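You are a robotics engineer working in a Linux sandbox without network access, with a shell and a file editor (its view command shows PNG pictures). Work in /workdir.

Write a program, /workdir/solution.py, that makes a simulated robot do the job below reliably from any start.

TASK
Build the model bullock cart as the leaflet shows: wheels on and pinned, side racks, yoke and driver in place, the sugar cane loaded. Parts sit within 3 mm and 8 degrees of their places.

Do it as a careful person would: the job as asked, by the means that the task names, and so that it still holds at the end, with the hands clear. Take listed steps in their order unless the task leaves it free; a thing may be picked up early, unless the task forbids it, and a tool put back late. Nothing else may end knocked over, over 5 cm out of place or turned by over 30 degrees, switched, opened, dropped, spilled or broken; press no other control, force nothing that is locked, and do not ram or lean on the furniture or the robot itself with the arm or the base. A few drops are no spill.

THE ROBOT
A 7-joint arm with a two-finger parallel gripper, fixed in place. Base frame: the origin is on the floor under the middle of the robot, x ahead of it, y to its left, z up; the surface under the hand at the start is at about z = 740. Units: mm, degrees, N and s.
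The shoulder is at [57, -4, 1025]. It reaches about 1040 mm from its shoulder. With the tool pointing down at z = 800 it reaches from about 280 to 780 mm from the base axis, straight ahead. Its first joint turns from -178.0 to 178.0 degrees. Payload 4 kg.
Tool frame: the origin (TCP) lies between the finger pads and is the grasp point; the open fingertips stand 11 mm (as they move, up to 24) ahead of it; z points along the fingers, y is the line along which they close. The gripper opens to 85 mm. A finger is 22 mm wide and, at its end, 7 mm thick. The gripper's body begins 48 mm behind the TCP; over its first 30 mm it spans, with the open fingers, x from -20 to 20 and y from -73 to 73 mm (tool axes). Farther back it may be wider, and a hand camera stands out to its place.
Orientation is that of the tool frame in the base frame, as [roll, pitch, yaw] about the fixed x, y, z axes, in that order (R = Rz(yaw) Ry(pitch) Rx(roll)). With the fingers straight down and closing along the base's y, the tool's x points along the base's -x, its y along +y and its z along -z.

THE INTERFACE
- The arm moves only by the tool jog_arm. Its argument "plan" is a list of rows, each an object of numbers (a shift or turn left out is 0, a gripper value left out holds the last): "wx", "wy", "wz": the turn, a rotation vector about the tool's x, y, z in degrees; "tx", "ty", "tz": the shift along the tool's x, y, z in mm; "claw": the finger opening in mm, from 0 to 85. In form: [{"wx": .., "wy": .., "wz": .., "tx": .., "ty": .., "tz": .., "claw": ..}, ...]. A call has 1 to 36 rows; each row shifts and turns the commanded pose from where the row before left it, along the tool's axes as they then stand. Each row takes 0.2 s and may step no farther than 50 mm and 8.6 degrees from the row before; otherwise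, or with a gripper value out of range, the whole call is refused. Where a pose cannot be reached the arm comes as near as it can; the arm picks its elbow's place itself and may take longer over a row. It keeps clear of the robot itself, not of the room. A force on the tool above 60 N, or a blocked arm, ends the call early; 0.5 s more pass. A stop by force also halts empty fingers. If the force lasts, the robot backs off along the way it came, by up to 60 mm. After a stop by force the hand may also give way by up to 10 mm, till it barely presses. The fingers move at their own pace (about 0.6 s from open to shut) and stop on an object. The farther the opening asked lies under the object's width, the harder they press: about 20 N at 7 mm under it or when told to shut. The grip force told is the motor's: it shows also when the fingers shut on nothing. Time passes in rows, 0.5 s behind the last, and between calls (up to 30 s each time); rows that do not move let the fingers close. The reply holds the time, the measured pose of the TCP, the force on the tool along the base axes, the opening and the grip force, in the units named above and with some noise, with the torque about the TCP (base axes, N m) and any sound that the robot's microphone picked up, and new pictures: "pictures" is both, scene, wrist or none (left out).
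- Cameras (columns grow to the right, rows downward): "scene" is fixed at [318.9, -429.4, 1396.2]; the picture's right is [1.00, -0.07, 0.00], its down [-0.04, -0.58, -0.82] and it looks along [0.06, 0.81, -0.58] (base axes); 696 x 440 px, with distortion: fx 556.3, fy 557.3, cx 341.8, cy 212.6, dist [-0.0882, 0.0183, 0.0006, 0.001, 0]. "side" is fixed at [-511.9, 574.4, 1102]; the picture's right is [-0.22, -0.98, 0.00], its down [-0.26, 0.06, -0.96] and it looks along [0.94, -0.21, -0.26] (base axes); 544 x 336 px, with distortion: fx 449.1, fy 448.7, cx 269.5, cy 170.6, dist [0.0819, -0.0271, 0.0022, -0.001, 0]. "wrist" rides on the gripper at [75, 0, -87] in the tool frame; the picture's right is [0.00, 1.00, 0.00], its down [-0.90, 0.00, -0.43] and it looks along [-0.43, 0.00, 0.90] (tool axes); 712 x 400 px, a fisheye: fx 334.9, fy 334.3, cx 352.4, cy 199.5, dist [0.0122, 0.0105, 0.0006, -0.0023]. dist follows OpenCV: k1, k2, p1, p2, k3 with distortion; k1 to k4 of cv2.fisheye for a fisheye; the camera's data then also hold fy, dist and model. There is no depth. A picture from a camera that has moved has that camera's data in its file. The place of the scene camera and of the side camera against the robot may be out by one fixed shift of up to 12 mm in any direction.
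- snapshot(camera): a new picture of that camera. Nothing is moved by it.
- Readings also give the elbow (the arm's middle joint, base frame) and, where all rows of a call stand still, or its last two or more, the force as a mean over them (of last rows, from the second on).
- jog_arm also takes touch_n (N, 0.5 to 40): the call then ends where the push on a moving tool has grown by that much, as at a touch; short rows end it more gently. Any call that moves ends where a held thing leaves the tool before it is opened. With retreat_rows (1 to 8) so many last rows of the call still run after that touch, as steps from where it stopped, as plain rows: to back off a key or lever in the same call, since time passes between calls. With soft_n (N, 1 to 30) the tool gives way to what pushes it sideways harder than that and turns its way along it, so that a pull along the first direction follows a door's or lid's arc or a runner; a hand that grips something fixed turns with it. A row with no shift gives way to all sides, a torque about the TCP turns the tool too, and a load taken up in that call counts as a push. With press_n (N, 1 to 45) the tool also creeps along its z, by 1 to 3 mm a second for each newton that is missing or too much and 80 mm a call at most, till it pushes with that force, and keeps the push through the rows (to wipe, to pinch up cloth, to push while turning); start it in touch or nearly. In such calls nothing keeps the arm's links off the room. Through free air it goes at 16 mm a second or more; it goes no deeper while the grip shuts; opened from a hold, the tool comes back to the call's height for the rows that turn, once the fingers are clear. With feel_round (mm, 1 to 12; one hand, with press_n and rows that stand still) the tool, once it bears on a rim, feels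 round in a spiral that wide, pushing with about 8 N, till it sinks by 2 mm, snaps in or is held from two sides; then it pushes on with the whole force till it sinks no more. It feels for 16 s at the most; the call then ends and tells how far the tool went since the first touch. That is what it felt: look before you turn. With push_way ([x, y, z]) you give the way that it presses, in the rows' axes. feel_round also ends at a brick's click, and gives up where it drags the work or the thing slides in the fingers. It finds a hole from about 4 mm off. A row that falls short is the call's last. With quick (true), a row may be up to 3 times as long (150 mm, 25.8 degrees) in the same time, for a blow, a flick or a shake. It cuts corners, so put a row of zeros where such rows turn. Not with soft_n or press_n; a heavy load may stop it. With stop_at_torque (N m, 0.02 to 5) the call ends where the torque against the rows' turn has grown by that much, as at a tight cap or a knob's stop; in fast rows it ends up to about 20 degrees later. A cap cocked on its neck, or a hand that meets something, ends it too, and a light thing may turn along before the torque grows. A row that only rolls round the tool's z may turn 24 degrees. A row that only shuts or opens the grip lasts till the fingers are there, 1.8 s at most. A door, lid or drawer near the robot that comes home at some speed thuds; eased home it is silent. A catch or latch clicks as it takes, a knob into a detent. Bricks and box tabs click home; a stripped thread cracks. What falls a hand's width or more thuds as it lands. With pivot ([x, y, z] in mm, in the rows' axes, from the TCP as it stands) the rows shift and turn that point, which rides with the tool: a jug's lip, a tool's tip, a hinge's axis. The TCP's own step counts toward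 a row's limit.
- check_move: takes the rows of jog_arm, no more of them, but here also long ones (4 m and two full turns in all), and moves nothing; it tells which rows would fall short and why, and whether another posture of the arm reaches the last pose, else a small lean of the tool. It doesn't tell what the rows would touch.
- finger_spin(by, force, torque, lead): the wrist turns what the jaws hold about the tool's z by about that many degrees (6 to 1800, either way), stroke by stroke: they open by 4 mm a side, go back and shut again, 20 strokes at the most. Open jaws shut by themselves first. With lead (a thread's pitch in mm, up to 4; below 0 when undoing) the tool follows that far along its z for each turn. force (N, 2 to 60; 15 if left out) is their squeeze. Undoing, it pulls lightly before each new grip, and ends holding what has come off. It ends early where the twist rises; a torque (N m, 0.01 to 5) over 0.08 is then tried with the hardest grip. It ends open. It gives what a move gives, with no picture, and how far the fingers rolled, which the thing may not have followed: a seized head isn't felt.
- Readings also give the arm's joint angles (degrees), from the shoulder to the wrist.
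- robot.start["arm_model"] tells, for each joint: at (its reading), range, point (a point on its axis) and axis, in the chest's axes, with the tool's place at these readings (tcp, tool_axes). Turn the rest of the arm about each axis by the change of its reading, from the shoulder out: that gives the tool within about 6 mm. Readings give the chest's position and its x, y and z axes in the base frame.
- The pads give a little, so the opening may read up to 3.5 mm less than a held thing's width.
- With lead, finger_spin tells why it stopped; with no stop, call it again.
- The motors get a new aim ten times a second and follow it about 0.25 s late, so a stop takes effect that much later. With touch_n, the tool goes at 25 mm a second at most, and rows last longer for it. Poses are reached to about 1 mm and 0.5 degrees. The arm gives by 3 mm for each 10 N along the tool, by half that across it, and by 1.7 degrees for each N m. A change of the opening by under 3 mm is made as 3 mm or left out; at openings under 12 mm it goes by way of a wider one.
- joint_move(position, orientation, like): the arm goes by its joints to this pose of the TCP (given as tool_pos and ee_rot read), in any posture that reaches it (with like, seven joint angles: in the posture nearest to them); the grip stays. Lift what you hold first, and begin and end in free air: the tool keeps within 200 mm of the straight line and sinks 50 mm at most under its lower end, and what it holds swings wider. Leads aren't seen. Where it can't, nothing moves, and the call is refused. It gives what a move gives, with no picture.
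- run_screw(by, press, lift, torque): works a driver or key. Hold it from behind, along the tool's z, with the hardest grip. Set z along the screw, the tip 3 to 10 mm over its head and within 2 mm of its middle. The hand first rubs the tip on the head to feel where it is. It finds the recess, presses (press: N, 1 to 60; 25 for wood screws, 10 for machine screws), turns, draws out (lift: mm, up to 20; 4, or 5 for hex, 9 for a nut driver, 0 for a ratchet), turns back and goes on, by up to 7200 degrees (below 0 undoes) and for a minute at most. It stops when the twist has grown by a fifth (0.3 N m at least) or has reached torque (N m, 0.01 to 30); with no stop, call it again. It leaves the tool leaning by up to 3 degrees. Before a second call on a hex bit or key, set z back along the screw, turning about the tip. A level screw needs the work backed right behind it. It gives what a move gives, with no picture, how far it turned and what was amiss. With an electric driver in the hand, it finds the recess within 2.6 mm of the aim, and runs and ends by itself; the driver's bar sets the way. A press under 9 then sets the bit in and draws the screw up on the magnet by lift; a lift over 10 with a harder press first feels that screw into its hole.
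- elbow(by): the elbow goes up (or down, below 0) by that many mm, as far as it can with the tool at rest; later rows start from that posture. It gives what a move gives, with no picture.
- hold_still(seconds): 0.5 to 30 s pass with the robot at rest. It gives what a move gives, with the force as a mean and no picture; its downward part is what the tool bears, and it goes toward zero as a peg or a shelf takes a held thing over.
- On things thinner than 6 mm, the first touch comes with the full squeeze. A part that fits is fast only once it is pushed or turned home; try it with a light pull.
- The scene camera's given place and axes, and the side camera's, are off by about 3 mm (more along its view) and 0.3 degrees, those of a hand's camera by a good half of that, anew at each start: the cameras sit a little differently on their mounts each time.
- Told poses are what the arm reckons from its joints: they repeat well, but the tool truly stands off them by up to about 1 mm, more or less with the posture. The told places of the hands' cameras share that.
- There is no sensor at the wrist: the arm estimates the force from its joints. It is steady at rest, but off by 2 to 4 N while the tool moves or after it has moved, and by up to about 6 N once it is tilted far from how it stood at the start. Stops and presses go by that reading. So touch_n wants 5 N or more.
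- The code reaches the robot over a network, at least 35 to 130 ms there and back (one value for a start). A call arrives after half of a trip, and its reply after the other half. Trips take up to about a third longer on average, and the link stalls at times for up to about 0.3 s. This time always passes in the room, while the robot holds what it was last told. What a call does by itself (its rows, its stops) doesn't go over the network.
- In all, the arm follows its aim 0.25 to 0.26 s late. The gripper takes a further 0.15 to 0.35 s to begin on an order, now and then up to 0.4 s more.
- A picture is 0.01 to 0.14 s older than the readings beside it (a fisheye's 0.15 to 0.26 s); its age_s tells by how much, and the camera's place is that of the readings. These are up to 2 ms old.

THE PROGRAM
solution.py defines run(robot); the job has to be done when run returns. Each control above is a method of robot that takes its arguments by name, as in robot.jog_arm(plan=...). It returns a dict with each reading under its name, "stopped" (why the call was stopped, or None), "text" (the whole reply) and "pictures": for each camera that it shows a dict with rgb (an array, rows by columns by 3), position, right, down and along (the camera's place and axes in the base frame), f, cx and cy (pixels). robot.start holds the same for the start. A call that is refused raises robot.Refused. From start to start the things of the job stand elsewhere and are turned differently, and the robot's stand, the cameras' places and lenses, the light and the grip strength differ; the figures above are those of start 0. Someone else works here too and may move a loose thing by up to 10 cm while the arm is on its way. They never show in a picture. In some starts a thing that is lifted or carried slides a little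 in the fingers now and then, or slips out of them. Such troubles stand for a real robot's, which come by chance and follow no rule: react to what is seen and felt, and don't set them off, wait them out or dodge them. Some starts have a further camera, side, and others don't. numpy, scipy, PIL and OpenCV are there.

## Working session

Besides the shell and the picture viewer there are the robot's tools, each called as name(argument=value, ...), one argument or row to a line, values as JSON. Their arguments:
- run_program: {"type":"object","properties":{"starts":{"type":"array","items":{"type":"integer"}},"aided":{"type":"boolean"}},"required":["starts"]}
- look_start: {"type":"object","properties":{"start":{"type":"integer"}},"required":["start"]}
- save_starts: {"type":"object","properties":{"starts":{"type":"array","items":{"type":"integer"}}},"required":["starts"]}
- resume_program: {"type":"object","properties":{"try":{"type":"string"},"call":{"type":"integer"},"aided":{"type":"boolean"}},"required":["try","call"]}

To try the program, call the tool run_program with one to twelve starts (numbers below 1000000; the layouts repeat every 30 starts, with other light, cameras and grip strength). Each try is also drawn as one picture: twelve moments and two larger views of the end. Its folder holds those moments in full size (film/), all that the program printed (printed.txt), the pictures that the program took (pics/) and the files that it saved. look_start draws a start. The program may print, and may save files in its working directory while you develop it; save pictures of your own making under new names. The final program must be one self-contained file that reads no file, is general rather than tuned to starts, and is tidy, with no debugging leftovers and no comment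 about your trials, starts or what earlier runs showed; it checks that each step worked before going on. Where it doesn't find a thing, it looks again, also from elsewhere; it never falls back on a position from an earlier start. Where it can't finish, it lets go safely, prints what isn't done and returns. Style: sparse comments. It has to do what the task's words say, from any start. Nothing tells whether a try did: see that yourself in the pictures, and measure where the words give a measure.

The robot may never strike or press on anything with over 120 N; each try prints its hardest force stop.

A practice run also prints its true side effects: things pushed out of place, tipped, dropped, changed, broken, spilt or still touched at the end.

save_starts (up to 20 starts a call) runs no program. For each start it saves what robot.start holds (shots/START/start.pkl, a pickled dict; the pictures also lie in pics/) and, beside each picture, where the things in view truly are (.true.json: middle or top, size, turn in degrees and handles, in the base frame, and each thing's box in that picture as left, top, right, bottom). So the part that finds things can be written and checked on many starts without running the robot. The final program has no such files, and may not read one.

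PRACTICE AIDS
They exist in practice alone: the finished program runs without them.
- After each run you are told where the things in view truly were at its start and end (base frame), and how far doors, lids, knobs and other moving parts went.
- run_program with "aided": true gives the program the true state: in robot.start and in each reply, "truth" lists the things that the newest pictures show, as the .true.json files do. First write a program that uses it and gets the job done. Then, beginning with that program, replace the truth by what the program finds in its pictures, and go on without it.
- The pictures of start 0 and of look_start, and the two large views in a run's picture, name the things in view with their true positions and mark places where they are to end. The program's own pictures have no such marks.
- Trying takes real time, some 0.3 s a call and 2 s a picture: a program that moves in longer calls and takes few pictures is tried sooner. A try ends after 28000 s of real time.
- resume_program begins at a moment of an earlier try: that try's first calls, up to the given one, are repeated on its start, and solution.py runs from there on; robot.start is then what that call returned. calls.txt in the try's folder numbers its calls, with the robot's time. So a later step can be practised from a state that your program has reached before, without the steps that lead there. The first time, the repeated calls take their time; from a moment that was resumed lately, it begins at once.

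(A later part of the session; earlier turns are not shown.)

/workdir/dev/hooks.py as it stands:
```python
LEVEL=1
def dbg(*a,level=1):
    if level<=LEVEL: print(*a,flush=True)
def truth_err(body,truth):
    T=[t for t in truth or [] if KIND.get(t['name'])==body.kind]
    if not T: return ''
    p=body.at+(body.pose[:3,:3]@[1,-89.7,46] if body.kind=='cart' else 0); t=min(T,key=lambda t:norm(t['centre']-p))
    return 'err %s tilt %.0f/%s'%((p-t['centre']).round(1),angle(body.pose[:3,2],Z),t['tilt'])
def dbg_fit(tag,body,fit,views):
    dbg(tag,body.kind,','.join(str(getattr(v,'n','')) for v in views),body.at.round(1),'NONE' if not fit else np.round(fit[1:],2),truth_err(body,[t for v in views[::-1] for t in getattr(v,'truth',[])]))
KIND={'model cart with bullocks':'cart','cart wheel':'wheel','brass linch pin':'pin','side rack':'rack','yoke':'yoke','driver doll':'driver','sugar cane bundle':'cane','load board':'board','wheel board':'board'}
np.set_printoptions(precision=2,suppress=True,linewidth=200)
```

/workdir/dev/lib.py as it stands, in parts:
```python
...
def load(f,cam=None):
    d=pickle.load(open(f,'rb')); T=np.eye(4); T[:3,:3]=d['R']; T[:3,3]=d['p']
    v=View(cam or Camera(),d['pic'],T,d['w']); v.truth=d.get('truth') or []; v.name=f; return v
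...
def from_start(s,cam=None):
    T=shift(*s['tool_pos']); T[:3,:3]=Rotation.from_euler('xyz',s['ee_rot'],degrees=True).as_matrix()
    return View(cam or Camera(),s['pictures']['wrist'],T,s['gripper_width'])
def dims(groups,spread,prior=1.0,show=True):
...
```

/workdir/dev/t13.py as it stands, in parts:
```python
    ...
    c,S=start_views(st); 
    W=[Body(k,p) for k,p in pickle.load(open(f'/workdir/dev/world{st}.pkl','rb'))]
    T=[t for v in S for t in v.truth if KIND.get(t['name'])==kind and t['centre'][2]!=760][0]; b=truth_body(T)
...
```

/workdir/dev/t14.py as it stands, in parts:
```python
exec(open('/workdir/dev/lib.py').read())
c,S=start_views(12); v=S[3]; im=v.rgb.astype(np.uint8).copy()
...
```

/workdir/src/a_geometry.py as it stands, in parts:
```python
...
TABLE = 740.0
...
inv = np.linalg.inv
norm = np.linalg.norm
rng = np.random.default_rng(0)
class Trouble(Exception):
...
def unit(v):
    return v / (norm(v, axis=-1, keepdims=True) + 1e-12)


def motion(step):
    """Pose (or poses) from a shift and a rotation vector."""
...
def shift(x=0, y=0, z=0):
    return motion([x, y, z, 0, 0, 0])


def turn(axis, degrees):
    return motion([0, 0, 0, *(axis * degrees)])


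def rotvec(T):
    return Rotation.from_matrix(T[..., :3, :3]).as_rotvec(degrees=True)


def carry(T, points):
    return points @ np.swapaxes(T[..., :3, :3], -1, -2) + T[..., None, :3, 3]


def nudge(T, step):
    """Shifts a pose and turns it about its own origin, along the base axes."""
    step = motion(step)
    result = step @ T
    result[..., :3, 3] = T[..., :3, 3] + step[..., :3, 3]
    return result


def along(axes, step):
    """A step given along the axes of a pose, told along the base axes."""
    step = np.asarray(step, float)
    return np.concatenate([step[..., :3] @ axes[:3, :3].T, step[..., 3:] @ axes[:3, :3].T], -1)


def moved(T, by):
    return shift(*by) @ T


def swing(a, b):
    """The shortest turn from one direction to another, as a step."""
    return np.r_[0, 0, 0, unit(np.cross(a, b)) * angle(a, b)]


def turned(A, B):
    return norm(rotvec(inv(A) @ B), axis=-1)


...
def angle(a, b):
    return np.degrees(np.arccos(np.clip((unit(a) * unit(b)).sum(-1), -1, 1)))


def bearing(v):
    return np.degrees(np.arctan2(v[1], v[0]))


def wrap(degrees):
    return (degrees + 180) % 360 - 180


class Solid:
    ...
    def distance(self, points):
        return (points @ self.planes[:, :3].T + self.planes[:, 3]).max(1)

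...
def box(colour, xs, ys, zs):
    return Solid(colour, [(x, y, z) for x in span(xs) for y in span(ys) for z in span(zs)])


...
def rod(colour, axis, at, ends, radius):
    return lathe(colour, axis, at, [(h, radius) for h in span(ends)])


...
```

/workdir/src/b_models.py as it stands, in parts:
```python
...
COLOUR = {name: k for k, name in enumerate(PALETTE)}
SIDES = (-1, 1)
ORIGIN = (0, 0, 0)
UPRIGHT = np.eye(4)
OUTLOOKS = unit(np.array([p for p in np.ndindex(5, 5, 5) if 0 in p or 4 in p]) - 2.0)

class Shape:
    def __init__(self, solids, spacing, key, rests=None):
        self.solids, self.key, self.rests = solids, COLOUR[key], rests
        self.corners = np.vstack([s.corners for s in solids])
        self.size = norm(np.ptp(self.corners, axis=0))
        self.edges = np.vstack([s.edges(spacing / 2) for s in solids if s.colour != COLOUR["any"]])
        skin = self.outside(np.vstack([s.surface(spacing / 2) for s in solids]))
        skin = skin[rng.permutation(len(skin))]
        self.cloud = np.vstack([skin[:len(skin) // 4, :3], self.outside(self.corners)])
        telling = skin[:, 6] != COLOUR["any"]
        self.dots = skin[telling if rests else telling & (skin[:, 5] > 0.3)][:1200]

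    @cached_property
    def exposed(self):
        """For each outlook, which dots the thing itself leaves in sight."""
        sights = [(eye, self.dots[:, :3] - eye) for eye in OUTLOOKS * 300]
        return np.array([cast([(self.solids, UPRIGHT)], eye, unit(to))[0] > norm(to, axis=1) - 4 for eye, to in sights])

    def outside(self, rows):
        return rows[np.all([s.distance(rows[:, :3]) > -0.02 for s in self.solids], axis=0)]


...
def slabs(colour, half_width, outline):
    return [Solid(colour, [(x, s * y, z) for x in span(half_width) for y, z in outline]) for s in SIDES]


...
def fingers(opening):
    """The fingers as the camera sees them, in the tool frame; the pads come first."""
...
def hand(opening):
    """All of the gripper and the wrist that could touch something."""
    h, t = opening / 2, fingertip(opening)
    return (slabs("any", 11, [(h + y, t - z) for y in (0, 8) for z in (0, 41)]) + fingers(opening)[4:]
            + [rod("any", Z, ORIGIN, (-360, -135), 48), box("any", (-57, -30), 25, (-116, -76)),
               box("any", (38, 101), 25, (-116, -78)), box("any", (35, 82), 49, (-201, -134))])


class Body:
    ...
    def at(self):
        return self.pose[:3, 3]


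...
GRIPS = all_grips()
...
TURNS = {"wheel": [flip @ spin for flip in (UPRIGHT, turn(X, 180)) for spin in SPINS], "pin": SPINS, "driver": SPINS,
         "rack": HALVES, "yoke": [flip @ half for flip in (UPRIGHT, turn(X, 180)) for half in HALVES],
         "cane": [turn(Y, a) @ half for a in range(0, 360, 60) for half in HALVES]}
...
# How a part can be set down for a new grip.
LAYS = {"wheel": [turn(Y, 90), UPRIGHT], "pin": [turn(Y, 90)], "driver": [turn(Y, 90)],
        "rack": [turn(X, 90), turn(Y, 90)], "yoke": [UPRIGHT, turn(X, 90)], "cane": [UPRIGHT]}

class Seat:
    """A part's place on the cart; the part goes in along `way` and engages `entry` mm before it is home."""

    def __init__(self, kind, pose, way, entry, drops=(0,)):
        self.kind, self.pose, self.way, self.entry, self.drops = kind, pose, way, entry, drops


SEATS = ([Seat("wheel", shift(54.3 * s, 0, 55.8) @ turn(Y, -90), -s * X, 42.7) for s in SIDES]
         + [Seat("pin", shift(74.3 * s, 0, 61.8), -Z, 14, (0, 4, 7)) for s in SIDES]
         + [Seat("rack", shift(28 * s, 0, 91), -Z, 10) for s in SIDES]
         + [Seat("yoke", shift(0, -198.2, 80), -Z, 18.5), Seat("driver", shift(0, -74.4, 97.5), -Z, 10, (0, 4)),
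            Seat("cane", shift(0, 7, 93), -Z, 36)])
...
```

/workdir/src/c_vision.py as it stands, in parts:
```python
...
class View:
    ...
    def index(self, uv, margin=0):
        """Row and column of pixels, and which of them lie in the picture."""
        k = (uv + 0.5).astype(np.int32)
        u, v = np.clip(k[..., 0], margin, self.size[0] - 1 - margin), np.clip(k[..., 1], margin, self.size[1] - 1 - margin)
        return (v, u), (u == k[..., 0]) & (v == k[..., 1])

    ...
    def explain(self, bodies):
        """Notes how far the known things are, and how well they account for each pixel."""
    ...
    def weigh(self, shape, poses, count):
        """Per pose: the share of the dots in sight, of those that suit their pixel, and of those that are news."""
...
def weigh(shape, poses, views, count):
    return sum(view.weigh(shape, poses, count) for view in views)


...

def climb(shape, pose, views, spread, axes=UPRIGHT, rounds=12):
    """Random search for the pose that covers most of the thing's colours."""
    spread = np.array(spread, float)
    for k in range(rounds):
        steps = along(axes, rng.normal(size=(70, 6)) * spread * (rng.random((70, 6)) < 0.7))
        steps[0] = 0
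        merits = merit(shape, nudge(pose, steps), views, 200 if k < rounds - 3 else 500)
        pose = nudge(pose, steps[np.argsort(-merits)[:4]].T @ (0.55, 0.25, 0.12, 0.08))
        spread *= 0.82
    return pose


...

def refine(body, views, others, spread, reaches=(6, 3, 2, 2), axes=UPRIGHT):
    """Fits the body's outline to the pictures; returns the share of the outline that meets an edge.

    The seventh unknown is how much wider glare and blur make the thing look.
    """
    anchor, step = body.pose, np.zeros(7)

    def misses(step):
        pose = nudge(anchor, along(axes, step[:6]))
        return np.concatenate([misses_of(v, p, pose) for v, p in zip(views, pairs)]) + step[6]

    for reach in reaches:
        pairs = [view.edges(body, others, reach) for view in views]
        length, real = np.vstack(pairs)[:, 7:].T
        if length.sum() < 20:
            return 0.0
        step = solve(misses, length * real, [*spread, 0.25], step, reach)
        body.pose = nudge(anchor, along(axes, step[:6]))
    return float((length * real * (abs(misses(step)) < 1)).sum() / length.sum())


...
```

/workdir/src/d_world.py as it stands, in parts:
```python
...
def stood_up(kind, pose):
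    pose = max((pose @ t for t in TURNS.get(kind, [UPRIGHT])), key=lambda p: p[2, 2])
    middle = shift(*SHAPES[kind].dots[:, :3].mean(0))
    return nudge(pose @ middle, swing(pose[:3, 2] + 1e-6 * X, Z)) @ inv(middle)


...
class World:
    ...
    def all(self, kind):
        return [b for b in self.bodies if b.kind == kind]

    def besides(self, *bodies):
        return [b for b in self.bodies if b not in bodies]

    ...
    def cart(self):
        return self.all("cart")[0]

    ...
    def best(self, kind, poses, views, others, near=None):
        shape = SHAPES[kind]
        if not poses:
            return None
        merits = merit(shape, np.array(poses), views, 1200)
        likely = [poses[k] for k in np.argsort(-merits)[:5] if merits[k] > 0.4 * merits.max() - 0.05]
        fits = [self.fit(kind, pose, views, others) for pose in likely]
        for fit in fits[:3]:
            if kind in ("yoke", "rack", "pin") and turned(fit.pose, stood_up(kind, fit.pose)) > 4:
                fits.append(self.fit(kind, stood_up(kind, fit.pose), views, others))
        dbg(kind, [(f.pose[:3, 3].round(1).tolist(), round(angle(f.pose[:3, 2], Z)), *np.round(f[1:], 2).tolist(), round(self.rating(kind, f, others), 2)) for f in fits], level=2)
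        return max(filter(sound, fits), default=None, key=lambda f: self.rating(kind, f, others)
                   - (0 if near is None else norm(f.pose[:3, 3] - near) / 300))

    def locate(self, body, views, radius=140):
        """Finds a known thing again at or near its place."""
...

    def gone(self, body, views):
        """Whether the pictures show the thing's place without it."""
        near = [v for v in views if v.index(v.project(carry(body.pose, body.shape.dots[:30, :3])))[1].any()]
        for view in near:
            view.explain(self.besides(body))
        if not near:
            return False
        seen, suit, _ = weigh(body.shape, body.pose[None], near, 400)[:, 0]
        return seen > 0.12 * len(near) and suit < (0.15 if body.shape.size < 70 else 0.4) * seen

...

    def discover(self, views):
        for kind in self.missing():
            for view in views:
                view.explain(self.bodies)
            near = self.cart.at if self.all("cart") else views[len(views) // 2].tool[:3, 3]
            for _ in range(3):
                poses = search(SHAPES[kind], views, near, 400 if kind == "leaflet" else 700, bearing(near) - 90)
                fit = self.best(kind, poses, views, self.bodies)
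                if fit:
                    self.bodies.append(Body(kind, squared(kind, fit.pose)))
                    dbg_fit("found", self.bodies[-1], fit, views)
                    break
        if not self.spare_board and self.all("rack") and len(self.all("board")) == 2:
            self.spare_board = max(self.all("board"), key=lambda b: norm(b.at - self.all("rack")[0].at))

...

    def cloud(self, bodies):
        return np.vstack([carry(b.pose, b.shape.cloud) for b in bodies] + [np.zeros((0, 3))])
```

```bash
cd /workdir; sed -i 's/for fit in fits\[:3\]:/for fit in fits[:]:/' src/d_world.py; ls runs/007_start2/pics | head -5; head -12 runs/007_start2/calls.txt | cut -c1-200; df -h /workdir | tail -1; python - <<'E'
import pickle,numpy as np
for i in range(30):
    s=pickle.load(open(f'shots/{i}/start.pkl','rb'))
    print(i,np.round(s['joint angles']).astype(int).tolist(),np.round(s['tool_pos']).astype(int).tolist(),round(s['ee_rot'][2]),round(s['chest position'][2]),end=' | ' if i%2==0 else '\n')
print(s['arm_model'])
E
```

```text
000_scene.json
000_scene.png
000_side.json
000_side.png
000_wrist.json
1 1.0 s jog_arm
2 4.2 s jog_arm
3 5.0 s jog_arm
4 5.0 s snapshot
5 7.4 s jog_arm
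6 8.9 s jog_arm
7 8.9 s snapshot
8 10.5 s jog_arm
9 11.3 s jog_arm
10 11.4 s snapshot
11 13.0 s jog_arm
12 13.7 s jog_arm
/dev/vda        252G  2.0G   80G   3% /
0 [-38, 23, -77, 84, 23, 90, 142] [425, 89, 1108] -180 1025 | 1 [-23, 24, -66, 82, 22, 88, 138] [437, 143, 1096] 180 1025
2 [60, 18, -3, 87, 1, 76, 117] [261, 380, 1038] -180 1025 | 3 [66, 19, -2, 91, 0, 70, 113] [231, 398, 1003] -180 1025
4 [88, 8, 0, 91, 0, 80, 92] [69, 370, 1080] 180 1025 | 5 [47, 15, -2, 88, 0, 77, 132] [338, 311, 1049] 180 1025
6 [51, 17, -1, 93, 0, 70, 128] [320, 330, 1009] -180 1025 | 7 [-39, 23, -79, 87, 23, 89, 141] [418, 95, 1099] 180 1025
8 [91, 9, 0, 91, 0, 81, 89] [53, 372, 1080] 180 1025 | 9 [-15, 20, -44, 95, 15, 71, 148] [444, 121, 1011] -180 1024
10 [86, 21, -3, 84, 1, 75, 91] [72, 454, 1026] 180 1025 | 11 [55, 18, -3, 93, 1, 69, 122] [290, 357, 1001] 180 1025
12 [4, 16, -34, 86, 9, 80, 142] [412, 198, 1069] -180 1025 | 13 [67, 20, -3, 91, 1, 70, 110] [216, 406, 1002] 180 1025
14 [28, 16, -15, 89, 4, 76, 137] [379, 261, 1044] -180 1025 | 15 [17, 29, 44, 80, -20, 79, -152] [537, -82, 1020] -180 1025
16 [60, 15, 4, 79, -1, 86, 123] [287, 359, 1098] -180 1025 | 17 [-34, 25, -64, 92, 23, 78, 147] [455, 65, 1035] 180 1025
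18 [89, 8, -2, 87, 0, 85, 90] [58, 372, 1106] -180 1025 | 19 [2, 16, -34, 87, 9, 80, 143] [418, 191, 1065] 180 1025
20 [118, -38, 78, 96, 37, 93, 139] [422, -9, 1070] -180 1025 | 21 [-28, 33, -56, 83, 27, 78, 151] [520, 45, 1012] -180 1025
22 [61, 18, 0, 92, 0, 70, 119] [266, 375, 1009] -180 1025 | 23 [-43, 36, -89, 82, 36, 96, 139] [458, 36, 1096] -180 1025
24 [51, 17, -1, 93, 0, 70, 128] [320, 329, 1009] 180 1025 | 25 [85, 8, -2, 88, 0, 84, 93] [82, 367, 1100] -180 1025
26 [17, 28, -22, 75, 10, 80, 141] [483, 249, 1035] 180 1025 | 27 [52, 22, 0, 86, 0, 72, 129] [341, 357, 1009] -180 1025
28 [4, 15, -30, 81, 7, 86, 146] [423, 181, 1100] 180 1025 | 29 [66, 25, -2, 82, 1, 73, 112] [244, 441, 1006] 180 1025
{'at': [66.06, 24.93, -1.68, 81.95, 0.74, 73.13, 112.22], 'range': [[-175.0, 175.0], [-126.0, 126.0], [-175.0, 175.0], [2.0, 145.0], [-175.0, 175.0], [-117.0, 117.0], [-175.0, 175.0]], 'point': [[60.0, 0.0, -128.4], [64.9, -2.2, 0.0], [106.7, 76.3, 190.8], [136.8, 159.8, 381.6], [206.3, 346.9, 321.2], [244.4, 440.8, 290.5], [244.2, 440.8, 123.0]], 'axis': [[0.0, 0.0, 1.0], [-0.914, 0.4057, 0.0], [-0.171, -0.3852, -0.9068], [-0.9244, 0.3812, 0.0124], [-0.3615, -0.8861, 0.2902], [-0.9259, 0.3778, -0.0001], [-0.0001, 0.0, 1.0]], 'slides': [False, False, False, False, False, False, False], 'tcp': [244.2, 440.8, -19.0], 'tool_axes': [[-1.0, -0.0004, -0.0001], [-0.0004, 1.0, 0.0], [0.0001, 0.0, -1.0]]}
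```

```bash
cd /workdir; python - <<'E'
p='src/b_models.py'; s=open(p).read()
s=s.replace('''class Shape:
    def __init__(self, solids, spacing, key, rests=None):
        self.solids, self.key, self.rests = solids, COLOUR[key], rests
        self.corners = np.vstack([s.corners for s in solids])
        self.size = norm(np.ptp(self.corners, axis=0))
''','''class Bulk:
    def __init__(self, solids):
        self.solids = solids
        self.corners = np.vstack([s.corners for s in solids])
        self.size = norm(np.ptp(self.corners, axis=0))
        self.low, self.high = self.corners.min(0) - AMPLE, self.corners.max(0) + AMPLE

    def gap(self, points):
        points = points[((points > self.low) & (points < self.high)).all(1)]
        gap = AMPLE
        for solid in self.solids if len(points) else ():
            near = points[norm(points - solid.middle, axis=1) < solid.radius + gap]
            gap = min(gap, solid.distance(near).min(initial=AMPLE))
        return gap


class Shape(Bulk):
    def __init__(self, solids, spacing, key, rests=None):
        super().__init__(solids)
        self.key, self.rests = COLOUR[key], rests
''')
s=s.replace('''SIDES = (-1, 1)
''','''SIDES = (-1, 1)
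AMPLE = 20.0
''')
s=s.replace('''    return (slabs("any", 11, [(h + y, t - z) for y in (0, 8) for z in (0, 41)]) + fingers(opening)[4:]
            + [rod("any", Z, ORIGIN, (-360, -135), 48), box("any", (-57, -30), 25, (-116, -76)),
               box("any", (38, 101), 25, (-116, -78)), box("any", (35, 82), 49, (-201, -134))])''','''    return Bulk(slabs("any", 11, [(h + y, t - z) for y in (0, 8) for z in (0, 41)]) + fingers(opening)[4:]
                + [rod("any", Z, ORIGIN, (-360, -135), 48), box("any", (-57, -30), 25, (-116, -76)),
                   box("any", (38, 101), 25, (-116, -78)), box("any", (35, 82), 49, (-201, -134))])''')
s=s.replace('''LAYS = {"wheel": [turn(Y, 90), UPRIGHT], "pin": [turn(Y, 90)], "driver": [turn(Y, 90)],
''','''LAYS = {"wheel": [turn(Y, 90), UPRIGHT], "pin": [UPRIGHT, turn(Y, 90)], "driver": [UPRIGHT, turn(Y, 90)],
''')
s=s.replace('''    def __init__(self, kind, pose, way, entry, drops=(0,)):
        self.kind, self.pose, self.way, self.entry, self.drops = kind, pose, way, entry, drops
''','''    def __init__(self, kind, pose, way, entry, drops=(0,)):
        self.kind, self.pose, self.way, self.entry, self.drops = kind, pose, way, entry, drops

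    def on(self, base):
        return Seat(self.kind, base @ self.pose, base[:3, :3] @ self.way, self.entry, self.drops)
''')
open(p,'w').write(s)

p='src/c_vision.py'; s=open(p).read()
s=s.replace('''def refine(body, views, others, spread, reaches=(6, 3, 2, 2), axes=UPRIGHT):''','''def refine(body, views, others, spread, reaches=(6, 3, 2, 2), axes=None):''')
s=s.replace('''    anchor, step = body.pose, np.zeros(7)

    def misses(step):
        pose = nudge(anchor, along(axes, step[:6]))
''','''    axes = shift(*body.at) if axes is None else axes
    anchor, step = inv(axes) @ body.pose, np.zeros(7)

    def misses(step):
        pose = axes @ motion(step[:6]) @ anchor
''')
s=s.replace('''        body.pose = nudge(anchor, along(axes, step[:6]))
''','''        body.pose = axes @ motion(step[:6]) @ anchor
''')
s=s.replace('''    The seventh unknown is how much wider glare and blur make the thing look.''','''    The spread is told along and about `axes`. A seventh unknown is how much glare and blur widen the thing.''')
s=s.replace('def climb(shape, pose, views, spread, axes=UPRIGHT, rounds=12):','def climb(shape, pose, views, spread, rounds=12):')
s=s.replace('steps = along(axes, rng.normal(size=(70, 6)) * spread * (rng.random((70, 6)) < 0.7))','steps = rng.normal(size=(70, 6)) * spread * (rng.random((70, 6)) < 0.7)')
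open(p,'w').write(s)

p='src/a_geometry.py'; s=open(p).read()
a=s.index('def along('); b=s.index('def moved(')
s=s[:a]+s[b:]
open(p,'w').write(s)

p='src/d_world.py'; s=open(p).read()
a=s.index('    def gone('); b=s.index('    def discover(')
s=s[:a]+'''    def gone(self, bodies, views):
        """Those of the bodies whose place the pictures show without them."""
        for view in views:
            view.explain(self.bodies)
        shares = [weigh(b.shape, b.pose[None], views, 400)[:2, 0] for b in bodies]
        return [b for b, (seen, suit) in zip(bodies, shares)
                if seen > 0.1 * len(views) and suit < (0.15 if b.shape.size < 70 else 0.45) * seen]

    def review(self, views, *skip):
        """Follows things that were moved, and forgets the parts that these views don't show any more."""
        for body in self.gone([b for b in self.besides(*skip) if not b.seat], views):
            if not self.locate(body, views) and body.shape.rests:
                dbg("lost", body.kind)
                self.bodies.remove(body)

'''+s[b:]
a=s.index('    def cloud(')
s=s[:a].rstrip()+'\n\n\n'
open(p,'w').write(s)
E
cat > src/e_plan.py <<'E'
# ---------------------------------------------------------------- planning

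SHOULDER = np.array([60.0, 0, 1025])
UPPER_ARM, FOREARM, WRIST = 420.8, 314.4, 309.5
OPEN = 85

Pick = namedtuple("Pick", "cost tool grip opening")
Put = namedtuple("Put", "cost turn drop opening")


def wrist_roll(tool):
    """The last joint's angle with the elbow up, or None where the arm can't take the pose that way."""
    reach = tool[:3, 3] - WRIST * tool[:3, 2] - SHOULDER
    far, reach = norm(reach), unit(reach)
    if not 260 < far < 718:
        return None
    cos = (far ** 2 + FOREARM ** 2 - UPPER_ARM ** 2) / (2 * far * FOREARM)
    forearm = cos * reach + np.sqrt(1 - cos ** 2) * unit(reach * reach[2] - Z)
    hinge = unit(np.cross(forearm, tool[:3, 2]))
    if not 14 < angle(forearm, tool[:3, 2]) < 110 or hinge @ np.cross(Z, reach) < -0.1:
        return None
    return bearing([tool[:3, 0] @ np.cross(tool[:3, 2], hinge), tool[:3, 0] @ hinge])


def strain(tool):
    slope = angle(tool[:3, 2], -Z)
    roll = wrist_roll(tool) if slope < 70 else None
    if roll is None or abs(roll) > 160:
        return np.inf
    return slope ** 2 / 150 + max(abs(roll) - 110, 0) / 3


def polar(tool, roll=None):
    """Bearing, radius, height, lean and twist of a tool pose; paths are straight in these."""
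    offset = tool[:3, 3] - SHOULDER
    local = turn(Z, -bearing(offset)) @ tool
    lean = swing(-Z, local[:3, 2])
    roll = (wrist_roll(tool) or 0) if roll is None else roll
    twist = roll + wrap(bearing((motion(-lean) @ local)[:3, 0]) - roll)
    return np.array([bearing(offset), norm(offset[:2]), tool[2, 3], *lean[3:5], twist])


def unpolar(way):
    heading, radius, height, lean_x, lean_y, twist = way
    return (shift(*SHOULDER[:2], height) @ turn(Z, heading) @ motion([radius, 0, 0, lean_x, lean_y, 0])
            @ turn(Z, twist) @ turn(X, 180))


def pointing(point, lean, twist):
    """The tool at a point, leaning away from the robot."""
    offset = point - SHOULDER
    return unpolar([bearing(offset), norm(offset[:2]), point[2], 0, -lean, twist])


def polar_path(stations):
    path = []
    for a, b in zip(stations, stations[1:]):
        d = b - a
        run = norm([np.radians(d[0]) * max(a[1], b[1]), d[1], d[2]])
        count = int(max(run / 40, (norm(d[3:5]) + abs(d[5]) + abs(d[0])) / 8)) + 1
        path += [unpolar(a + d * (k + 1) / count) for k in range(count)]
    return path


def lowest(bulk, pose):
    return carry(pose, bulk.corners)[:, 2].min()


def clearance(bulk, pose, bodies):
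    gap = min(AMPLE, lowest(bulk, pose) - TABLE)
    for body in bodies:
        if norm(body.at - pose[:3, 3]) < body.shape.size + bulk.size:
            relative = inv(pose) @ body.pose
            gap = min(gap, bulk.gap(carry(relative, body.shape.cloud)), body.shape.gap(carry(inv(relative), bulk.corners)))
    return gap


def tightness(bulk, poses, bodies):
    """What it costs to pass close by things; infinite where one would be touched."""
    gap = AMPLE
    for pose in poses:
        gap = min(gap, clearance(bulk, pose, bodies))
        if gap < 0.4:
            return np.inf
    return 25 / gap


def backed(tool, distances=(0, 7, 16, 28, 42, 60)):
    return [tool @ shift(z=-d) for d in distances]


def by_strain(tools):
    costs = [strain(tool) for tool in tools]
    return [(costs[k], k) for k in np.argsort(costs) if costs[k] < np.inf]


def plan_pick(kind, pose, grip, bodies, limit=np.inf):
    tools, best = pose @ np.array(TURNS[kind]) @ grip.pose, None
    for cost, k in by_strain(tools):
        if cost + 4 >= limit:
            break
        for slack in (16, 9, 5):
            extra = tightness(hand(grip.width + slack), backed(tools[k]), bodies)
            if cost + extra + 50 / slack < limit and tightness(hand(grip.width), [tools[k]], bodies) < np.inf:
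                limit = cost + extra + 50 / slack
                best = Pick(limit, tools[k], grip, grip.width + slack)
            if extra < 50 / slack:
                break
    return best


def way_in(seat, pose):
    """Poses from home back along the seat's way, and up from there."""
    poses = [moved(pose, -seat.way * d) for d in np.linspace(0, seat.entry + 6, 2 + int(seat.entry / 8))]
    return poses + [moved(poses[-1], Z * d) for d in (15, 35, 60)]


def plan_put(seat, hold, width, bodies, limit=np.inf):
    turns, best = TURNS[seat.kind], None
    tools = seat.pose @ np.array(turns) @ inv(hold)
    for cost, k in by_strain(tools):
        for drop in seat.drops:
            if cost + 5 * drop + 6 >= limit:
                break
            tool = moved(tools[k], -seat.way * drop)
            poses = way_in(seat, tool)
            total = cost + 5 * drop + tightness(hand(width), poses, bodies)
            for slack in (12, 6) if total < limit and strain(poses[-4]) < np.inf else ():
                extra = 50 / slack + tightness(hand(width + slack), backed(tool), bodies)
                if total + extra < limit:
                    limit = total + extra
                    best = Put(limit, turns[k], drop, width + slack)
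    return best


def plan_grip(kind, pose, bodies, put_cost):
    """The cheapest pick, given what it would cost to put the part down from each grip."""
    best, limit = None, np.inf
    for grip in sorted(GRIPS[kind], key=lambda g: g.cost):
        pick = plan_pick(kind, pose, grip, bodies, limit - grip.cost)
        total = pick.cost + grip.cost + put_cost(grip, limit - pick.cost - grip.cost) if pick else np.inf
        if total < limit:
            best, limit = pick._replace(cost=total), total
    return best


def plan_mount(kind, pose, seat, bodies):
    def put_cost(grip, limit):
        put = plan_put(seat, inv(grip.pose), grip.width, bodies, limit)
        return put.cost if put else np.inf

    return plan_grip(kind, pose, bodies, put_cost)


def plan_route(start, roll, goal, loads, bodies):
    """Poses that take the tool to the goal: straight if that is near, or else over the top of everything."""
    def gap(tool):
        return min(clearance(bulk, tool @ hold, bodies) for bulk, hold in loads)

    def raised(way, inward):
        way = way - (0, inward, 0, 0, 0, 0)
        way[2] = max(way[2], height)
        while way[1] > 380 and wrist_roll(unpolar(way)) is None:
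            way *= (1, 0.98, 1, 0.97, 0.97, 1)
        return way

    a, b = polar(start, roll), polar(goal)
    wanted = min(12, gap(start), gap(goal)) - 1
    tops = [carry(o.pose, o.shape.corners)[:, 2].max() for o in bodies if o.kind != "leaflet"]
    between = [unpolar(a + (b - a) * t) for t in np.linspace(0, 1, 7)]
    hang = max(tool[2, 3] - lowest(bulk, tool @ hold) for tool in between for bulk, hold in loads)
    options = [[a, b]] if norm(start[:3, 3] - goal[:3, 3]) < 130 and turned(start, goal) < 35 else []
    for extra, inward in ((0, 0), (0, 50), (40, 0), (40, 110), (100, 60), (100, 180)):
        height = max(tops + [TABLE + 90]) + 22 + hang + extra
        ends = [raised(a, 0), raised(a, inward), raised(b, inward), raised(b, 0)]
        options += [[a, *ends, b], [a, *ends[1:3], b]][:2 if inward else 1]
    best, widest = None, 0
    for stations in options:
        path = polar_path([s for k, s in enumerate(stations) if not k or abs(s - stations[k - 1]).max() > 0.01])
        least = min([gap(tool) for tool in path], default=AMPLE)
        if least >= wanted:
            return path
        if least > widest:
            best, widest = path, least
    if best is None:
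        raise Trouble("there is no free way for the hand")
    return best


# ---------------------------------------------------------------- the arm

class Arm:
    def __init__(self, robot):
        self.robot = robot
        self.note(robot.start)

    def note(self, reply):
        self.pose = shift(*reply["tool_pos"])
        self.pose[:3, :3] = Rotation.from_euler("xyz", reply["ee_rot"], degrees=True).as_matrix()
        self.opening, self.roll = reply["gripper_width"], reply["joint angles"][6]
        dbg_reply(reply)
        return reply

    def jog(self, rows, **options):
        return self.note(self.robot.jog_arm(plan=rows, **options))

    def follow(self, poses, **options):
        """Runs through the poses; returns the reason if it was stopped."""
        steps = [inv(a) @ b for a, b in zip([self.pose] + poses, poses)]
        rows = [dict(zip(("tx", "ty", "tz", "wx", "wy", "wz"), map(float, [*s[:3, 3], *rotvec(s)]))) for s in steps]
        for k in range(0, len(rows), 36):
            stopped = self.jog(rows[k:k + 36], **options)["stopped"]
            if stopped:
                return stopped
        return None

    def line(self, goal, stride=25, **options):
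        step = np.r_[goal[:3, 3] - self.pose[:3, 3], rotvec(goal @ inv(self.pose))]
        count = int(max(norm(step[:3]) / stride, norm(step[3:]) / 6)) + 1
        return self.follow([nudge(self.pose, step * (k + 1) / count) for k in range(count)], **options)

    def off(self, goal):
        return norm(goal[:3, 3] - self.pose[:3, 3])

    def settle(self, goal, within=0.35):
        for _ in range(4):
            if self.off(goal) > within or turned(self.pose, goal) > 0.5:
                self.line(goal)

    def claw(self, opening):
        self.jog([{"claw": float(opening)}, {}])

    def unfold(self, tool):
        """Goes to a high pose with the elbow up, whatever the posture was."""
        heading, *_, twist = polar(tool)
        self.note(self.robot.joint_move(
            position=tool[:3, 3].tolist(), like=[float(heading), 25, 0, 80, 0, 70, float(twist)],
            orientation=Rotation.from_matrix(tool[:3, :3]).as_euler("xyz", degrees=True).tolist()))


E
cat > dev/t15.py <<'E'
exec(open('/workdir/dev/lib.py').read())
for st in map(int,sys.argv[1:]):
    w=World(); w.bodies=[Body(k,p) for k,p in pickle.load(open(f'/workdir/dev/world{st}.pkl','rb'))]
    for b in w.all('pin'):
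        if b.pose[2,2]<-.5: b.pose=stood_up('pin',b.pose); b.pose[2,3]=760
    for seat in SEATS:
        S=seat.on(w.cart.pose)
        for b in [b for b in w.all(seat.kind) if not b.seat]:
            t0=time.time(); p=plan_mount(b.kind,b.pose,S,w.besides(b))
            blk=[o.kind for o in w.besides(b,w.cart) if not o.seat and min(b.shape.gap(carry(inv(q)@o.pose,o.shape.cloud)) for q in way_in(S,S.pose))<4]
            if p:
                u=plan_put(S,inv(p.grip.pose),p.grip.width,w.besides(b)); T=S.pose@u.turn@p.grip.pose
                print(st,b.kind,'cost %.0f grip %d open %d slope %.0f roll %.0f | put %.0f drop %d open %d slope %.0f roll %.0f'%(p.cost,[g is p.grip for g in GRIPS[b.kind]].index(True),p.opening,angle(p.tool[:3,2],-Z),wrist_roll(p.tool),u.cost,u.drop,u.opening,angle(T[:3,2],-Z),wrist_roll(T)),blk,'%.1fs'%(time.time()-t0))
                break
            else: print(st,b.kind,'NONE',blk,b.at.round(),'%.1fs'%(time.time()-t0))
        b.pose=S.pose; b.seat=seat
E
sed -i "s/\[a-d\]_\*/[a-f]_*/" dev/lib.py; cat >> dev/hooks.py <<'E'
def dbg_reply(reply):
    if reply.get('stopped'): dbg('   stop:',reply['stopped'][:60],reply['contact_force'],reply.get('sound') or '',level=2)
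E
export OMP_NUM_THREADS=1 OPENBLAS_NUM_THREADS=1; (python dev/t15.py 21 4 > /tmp/a.txt 2>&1 & python dev/t15.py 12 2 > /tmp/b.txt 2>&1; wait); cat /tmp/a.txt /tmp/b.txt
```

```text
21 wheel cost 88 grip 7 open 39 slope 45 roll -126 | put 24 drop 0 open 35 slope 45 roll 59 [] 2.3s
21 wheel cost 97 grip 6 open 39 slope 47 roll -8 | put 36 drop 0 open 35 slope 47 roll 142 [] 1.6s
21 pin cost 41 grip 1 open 28 slope 0 roll -38 | put 37 drop 0 open 24 slope 0 roll -93 [] 2.8s
21 pin cost 48 grip 0 open 28 slope 0 roll 98 | put 37 drop 0 open 24 slope 0 roll -80 [] 3.9s
21 rack cost 29 grip 2 open 24 slope 1 roll 30 | put 16 drop 0 open 14 slope 0 roll 1 [] 0.4s
21 rack cost 29 grip 3 open 24 slope 1 roll 35 | put 16 drop 0 open 14 slope 0 roll 6 [] 0.4s
21 yoke cost 32 grip 0 open 34 slope 8 roll -53 | put 25 drop 0 open 30 slope 0 roll -85 [] 0.5s
21 driver cost 13 grip 1 open 39 slope 1 roll 59 | put 9 drop 0 open 35 slope 0 roll 4 [] 3.2s
21 cane NONE [] [795. 117. 779.] 0.2s
4 wheel cost 82 grip 8 open 39 slope 35 roll 41 | put 27 drop 0 open 35 slope 35 roll -134 [] 0.5s
4 wheel cost 28 grip 0 open 28 slope 0 roll -27 | put 24 drop 0 open 24 slope 0 roll 4 [] 0.3s
4 pin cost 53 grip 1 open 28 slope 0 roll -91 | put 37 drop 0 open 24 slope 0 roll -97 [] 4.2s
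4 pin NONE [] [151. 450. 746.] 0.7s
4 rack cost 29 grip 3 open 24 slope 0 roll 11 | put 16 drop 0 open 14 slope 0 roll -3 [] 0.3s
4 rack cost 29 grip 2 open 24 slope 1 roll 6 | put 16 drop 0 open 14 slope 0 roll 2 [] 0.3s
4 yoke cost 33 grip 0 open 34 slope 8 roll 104 | put 25 drop 0 open 30 slope 0 roll -91 [] 0.6s
4 driver NONE [] [801. 423. 752.] 0.2s
4 cane NONE [] [737. 183. 778.] 0.2s
12 wheel cost 83 grip 8 open 39 slope 42 roll -25 | put 26 drop 0 open 35 slope 35 roll -132 [] 0.6s
12 wheel cost 28 grip 1 open 28 slope 0 roll -23 | put 24 drop 0 open 24 slope 0 roll 6 [] 0.3s
12 pin cost 63 grip 1 open 28 slope 0 roll -21 | put 37 drop 0 open 24 slope 0 roll -95 [] 4.7s
12 pin cost 83 grip 4 open 28 slope 32 roll 91 | put 50 drop 4 open 24 slope 32 roll -74 [] 1.7s
12 rack cost 29 grip 2 open 24 slope 2 roll 13 | put 16 drop 0 open 14 slope 0 roll -0 [] 0.3s
12 rack cost 29 grip 3 open 24 slope 0 roll 20 | put 16 drop 0 open 14 slope 0 roll 4 [] 0.3s
12 yoke cost 32 grip 0 open 34 slope 6 roll -70 | put 25 drop 0 open 30 slope 0 roll -87 [] 0.5s
12 driver cost 13 grip 0 open 39 slope 0 roll 101 | put 9 drop 0 open 35 slope 0 roll 2 [] 3.2s
12 cane NONE [] [744. 207. 777.] 0.2s
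2 wheel cost 28 grip 0 open 28 slope 0 roll 43 | put 24 drop 0 open 24 slope 0 roll -11 ['wheel'] 0.3s
2 wheel cost 28 grip 0 open 28 slope 0 roll -10 | put 24 drop 0 open 24 slope 0 roll -1 [] 0.3s
2 pin cost 55 grip 1 open 28 slope 0 roll -79 | put 37 drop 0 open 24 slope 0 roll -103 [] 4.1s
2 pin cost 42 grip 0 open 28 slope 0 roll 53 | put 37 drop 0 open 24 slope 0 roll -88 [] 3.3s
2 rack cost 29 grip 3 open 24 slope 0 roll 5 | put 16 drop 0 open 14 slope 0 roll -8 [] 0.3s
2 rack cost 29 grip 2 open 24 slope 0 roll 10 | put 16 drop 0 open 14 slope 0 roll -3 [] 0.3s
2 yoke cost 32 grip 0 open 34 slope 8 roll -83 | put 25 drop 0 open 30 slope 0 roll -98 [] 0.6s
2 driver cost 14 grip 0 open 39 slope 1 roll -80 | put 9 drop 0 open 35 slope 0 roll -6 [] 3.5s
2 cane cost 42 grip 1 open 49 slope 3 roll -158 | put 21 drop 0 open 45 slope 0 roll -5 [] 0.3s
```

```bash
cd /workdir; cat > dev/t16.py <<'E'
exec(open('/workdir/dev/lib.py').read())
for st,kind,i in ((21,'cane',0),(4,'cane',0),(4,'pin',1),(4,'driver',0)):
    w=World(); w.bodies=[Body(k,p) for k,p in pickle.load(open(f'/workdir/dev/world{st}.pkl','rb'))]
    b=sorted(w.all(kind),key=lambda b:-b.at[2])[i]; print(st,kind,b.at,'z axis',b.pose[:3,2],'y',b.pose[:3,1],'radial',unit(b.at*(1,1,0)))
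    for j,g in enumerate(GRIPS[kind]):
        tools=b.pose@np.array(TURNS[kind])@g.pose; L=by_strain(tools)
        if L: print('  grip',j,[(round(c),round(clearance(hand(g.width+5),tools[k],[o for o in w.besides(b) if o.kind!='rack']),1)) for c,k in L[:5]])
E
python dev/t16.py
```

```text
21 cane [795.17 117.49 779.17] z axis [-0.02  0.07  1.  ] y [ 0.65  0.75 -0.04] radial [0.99 0.15 0.  ]
  grip 0 [(0, np.float64(11.0)), (27, np.float64(-8.0)), (41, np.float64(-9.9))]
  grip 1 [(10, np.float64(11.0)), (27, np.float64(-9.9)), (33, np.float64(-8.0))]
  grip 2 [(2, np.float64(8.5))]
  grip 3 [(6, np.float64(10.6))]
  grip 4 [(16, np.float64(7.4))]
  grip 5 [(12, np.float64(7.4))]
  grip 6 [(27, np.float64(-9.9)), (37, np.float64(-9.9))]
  grip 7 [(27, np.float64(-9.9)), (37, np.float64(-9.9))]
4 cane [736.71 182.52 778.41] z axis [ 0.06 -0.04  1.  ] y [ 0.84  0.55 -0.03] radial [0.97 0.24 0.  ]
  grip 0 [(0, np.float64(9.1)), (21, np.float64(-7.7))]
  grip 1 [(16, np.float64(9.1)), (31, np.float64(-7.7))]
  grip 2 [(2, np.float64(9.0)), (22, np.float64(-7.5)), (28, np.float64(-9.3))]
  grip 3 [(13, np.float64(7.7)), (22, np.float64(-7.5)), (37, np.float64(-9.3))]
  grip 6 [(21, np.float64(-9.8)), (35, np.float64(-9.8))]
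  grip 7 [(21, np.float64(-9.8)), (35, np.float64(-9.8))]
4 pin [150.64 450.29 745.91] z axis [-0.83 -0.55 -0.  ] y [-0.55  0.83 -0.  ] radial [0.32 0.95 0.  ]
  grip 4 [(34, np.float64(-11.1)), (36, np.float64(-6.3))]
  grip 5 [(24, np.float64(-26.9)), (26, np.float64(-30.3)), (31, np.float64(-31.2))]
  grip 6 [(22, np.float64(-6.3)), (24, np.float64(-9.0)), (26, np.float64(-2.8)), (32, np.float64(-20.9))]
  grip 7 [(15, np.float64(-2.8)), (18, np.float64(-6.3)), (24, np.float64(-9.4)), (32, np.float64(-20.9))]
  grip 8 [(11, np.float64(-2.8)), (12, np.float64(-6.3)), (19, np.float64(-9.0)), (22, np.float64(1.3)), (28, np.float64(-14.2))]
  grip 9 [(7, np.float64(1.3)), (8, np.float64(-2.8)), (12, np.float64(-6.3)), (19, np.float64(-9.0)), (28, np.float64(-14.2))]
  grip 10 [(2, np.float64(1.3)), (3, np.float64(-2.8)), (7, np.float64(-6.3)), (15, np.float64(-9.0)), (25, np.float64(-11.4))]
  grip 11 [(2, np.float64(1.3)), (3, np.float64(-2.8)), (7, np.float64(-6.3)), (15, np.float64(-9.0)), (25, np.float64(-11.4))]
  grip 12 [(0, np.float64(1.3)), (2, np.float64(-2.8)), (2, np.float64(-2.8)), (6, np.float64(-6.4)), (6, np.float64(-6.4))]
  grip 13 [(5, np.float64(-2.8)), (7, np.float64(-6.4)), (8, np.float64(1.3)), (8, np.float64(-6.4)), (14, np.float64(-9.0))]
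  grip 14 [(6, np.float64(-9.6)), (7, np.float64(-13.4)), (7, np.float64(-13.4)), (11, np.float64(-15.8)), (11, np.float64(-15.8))]
  grip 15 [(17, np.float64(-13.4)), (17, np.float64(-15.8)), (21, np.float64(-9.6)), (28, np.float64(-16.7)), (32, np.float64(-33.2))]
  grip 16 [(13, np.float64(-16.7)), (15, np.float64(-17.8)), (15, np.float64(-17.8)), (18, np.float64(-19.7)), (24, np.float64(-20.0))]
  grip 17 [(25, np.float64(-17.8)), (29, np.float64(-14.2)), (38, np.float64(-20.0)), (41, np.float64(-30.8))]
4 driver [800.73 423.13 752.46] z axis [-0.08 -1.    0.  ] y [-1.    0.08  0.  ] radial [0.88 0.47 0.  ]
  grip 2 [(35, np.float64(-2.8)), (46, np.float64(-7.8))]
  grip 3 [(29, np.float64(-40.4)), (31, np.float64(-41.6))]
  grip 4 [(15, np.float64(-2.7)), (30, np.float64(-7.0))]
  grip 5 [(15, np.float64(-4.0)), (18, np.float64(-8.3))]
  grip 6 [(8, np.float64(-2.6)), (12, np.float64(-7.0))]
  grip 7 [(8, np.float64(-2.6)), (12, np.float64(-7.0))]
  grip 8 [(7, np.float64(-6.9)), (15, np.float64(-10.0))]
  grip 9 [(13, np.float64(-6.9))]
  grip 10 [(14, np.float64(-10.0)), (24, np.float64(-12.3))]
  grip 11 [(37, np.float64(-12.3))]
```

```bash
cd /workdir; cat > dev/t16.py <<'E'
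exec(open('/workdir/dev/lib.py').read())
for st,kind,si,gs in ((21,'cane',8,(0,1)),(4,'pin',3,(6,8,9))):
    w=World(); w.bodies=[Body(k,p) for k,p in pickle.load(open(f'/workdir/dev/world{st}.pkl','rb'))]
    for seat in SEATS[:si]:
        b=[b for b in w.all(seat.kind) if not b.seat][0]; b.pose=seat.on(w.cart.pose).pose; b.seat=seat
    b=[b for b in w.all(kind) if not b.seat][0]; S=SEATS[si].on(w.cart.pose)
    for j in gs:
        g=GRIPS[kind][j]; tools=S.pose@np.array(TURNS[kind])@g.pose
        for c,k in by_strain(tools)[:7]:
            T=moved(tools[k],Z*S.drops[-1])
            print(st,j,k,round(c),[(o.kind,round(float(x),1)) for o in w.besides(b) if (x:=min(clearance(hand(g.width),q,[o]) for q in way_in(S,T)))<5], [(o.kind,round(float(x),1)) for o in w.besides(b) if (x:=min(clearance(hand(g.width+6),q,[o]) for q in backed(T)))<5],strain(way_in(S,T)[-4]))
E
python dev/t16.py
```

```text
21 0 1 0 [('rack', -4.7), ('rack', -4.9)] [('rack', -4.5), ('rack', -4.7)] 0.0005243908651977181
21 0 11 24 [('cart', -6.8), ('rack', -4.8), ('rack', 3.0), ('wheel', -1.5), ('driver', -0.0)] [('cart', -6.1), ('rack', -4.4), ('rack', 2.2), ('wheel', -1.5), ('driver', 2.0)] 23.86498813308243
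21 0 3 24 [('cart', -6.8), ('rack', 2.9), ('rack', -4.8), ('wheel', -1.5), ('driver', -0.0)] [('cart', -6.1), ('rack', 2.2), ('rack', -4.4), ('wheel', -1.6), ('driver', 2.0)] 24.13579698922096
21 1 11 33 [('cart', -6.8), ('rack', -4.8), ('rack', 3.0), ('wheel', -1.5), ('driver', -0.0)] [('cart', -6.1), ('rack', -4.4), ('rack', 2.2), ('wheel', -1.5), ('driver', 2.0)] 33.9462706061327
21 1 3 34 [('cart', -6.8), ('rack', 2.9), ('rack', -4.8), ('wheel', -1.5), ('driver', -0.0)] [('cart', -6.1), ('rack', 2.2), ('rack', -4.4), ('wheel', -1.6), ('driver', 2.0)] 34.84416625147207
4 6 14 13 [('cart', -2.6), ('wheel', -5.6)] [('cart', -2.6), ('wheel', -5.9)] 13.314147211111205
4 6 15 13 [('cart', -7.6), ('wheel', -5.8)] [('cart', -7.6), ('wheel', -5.8)] 13.317562665535299
4 6 13 13 [('cart', -0.9), ('wheel', -8.4), ('wheel', -5.2)] [('cart', 1.2), ('wheel', -8.4), ('wheel', -5.9)] 13.323422909993061
4 6 12 13 [('cart', 1.3), ('wheel', -12.1), ('wheel', -5.5), ('pin', -5.0)] [('cart', 3.9), ('wheel', -12.1), ('wheel', -5.5), ('pin', -5.0)] 13.34476031237673
4 6 20 13 [('cart', 2.0), ('wheel', -1.6)] [('cart', 2.5), ('wheel', -4.2)] 13.489170932725086
4 6 21 14 [('cart', 1.3), ('wheel', 0.6)] [('cart', 2.3), ('wheel', -1.3)] 13.537831657700005
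4 6 22 14 [('cart', 1.1), ('wheel', 1.9)] [('cart', 2.5), ('wheel', 1.2)] 13.583966313695136
4 8 14 22 [('cart', -13.7), ('wheel', 0.1), ('wheel', -5.9)] [('cart', -13.7), ('wheel', 0.1), ('wheel', -5.9)] 22.186936093360465
4 8 13 22 [('cart', -2.8), ('wheel', -18.8), ('wheel', -5.1)] [('cart', -2.8), ('wheel', -18.8), ('wheel', -5.9)] 22.19888576945595
4 8 12 22 [('cart', -15.0), ('wheel', -18.9), ('wheel', -4.8), ('pin', -19.0)] [('cart', -15.0), ('wheel', -18.9), ('wheel', -5.3), ('pin', -19.0)] 22.226375364236922
4 8 21 22 [('cart', -1.0), ('wheel', 0.6)] [('cart', 0.5), ('wheel', -1.2)] 22.475184283227872
4 8 22 23 [('cart', -0.9), ('rack', -13.0), ('wheel', 1.9)] [('cart', 1.1), ('rack', -13.0), ('wheel', 1.1)] 22.534656069326633
4 8 23 23 [('cart', -0.3), ('rack', -12.9), ('wheel', 4.2)] [('cart', 1.7), ('rack', -12.9), ('wheel', 3.5)] 22.586818834949874
4 9 12 25 [('cart', -0.8), ('wheel', -13.4), ('wheel', -4.8)] [('cart', -0.8), ('wheel', -13.4), ('wheel', -5.3)] 24.455759439300476
4 9 23 26 [('cart', -0.3), ('wheel', 4.2)] [('cart', 1.7), ('wheel', 3.5)] 25.66707505387449
4 9 13 28 [('cart', -4.1), ('wheel', -11.8), ('wheel', -5.1)] [('cart', -4.1), ('wheel', -11.8), ('wheel', -5.9)] 27.06930551639707
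4 9 22 29 [('cart', -0.9), ('wheel', 1.9)] [('cart', 1.1), ('wheel', 1.1)] 28.053302272992696
4 9 14 31 [('cart', -4.1), ('wheel', 4.3), ('wheel', -5.9)] [('cart', -4.1), ('wheel', 3.9), ('wheel', -5.9)] 29.774255082748336
4 9 21 32 [('cart', -1.0), ('wheel', 0.6)] [('cart', 0.5), ('wheel', -1.2)] 30.956620796600372
```

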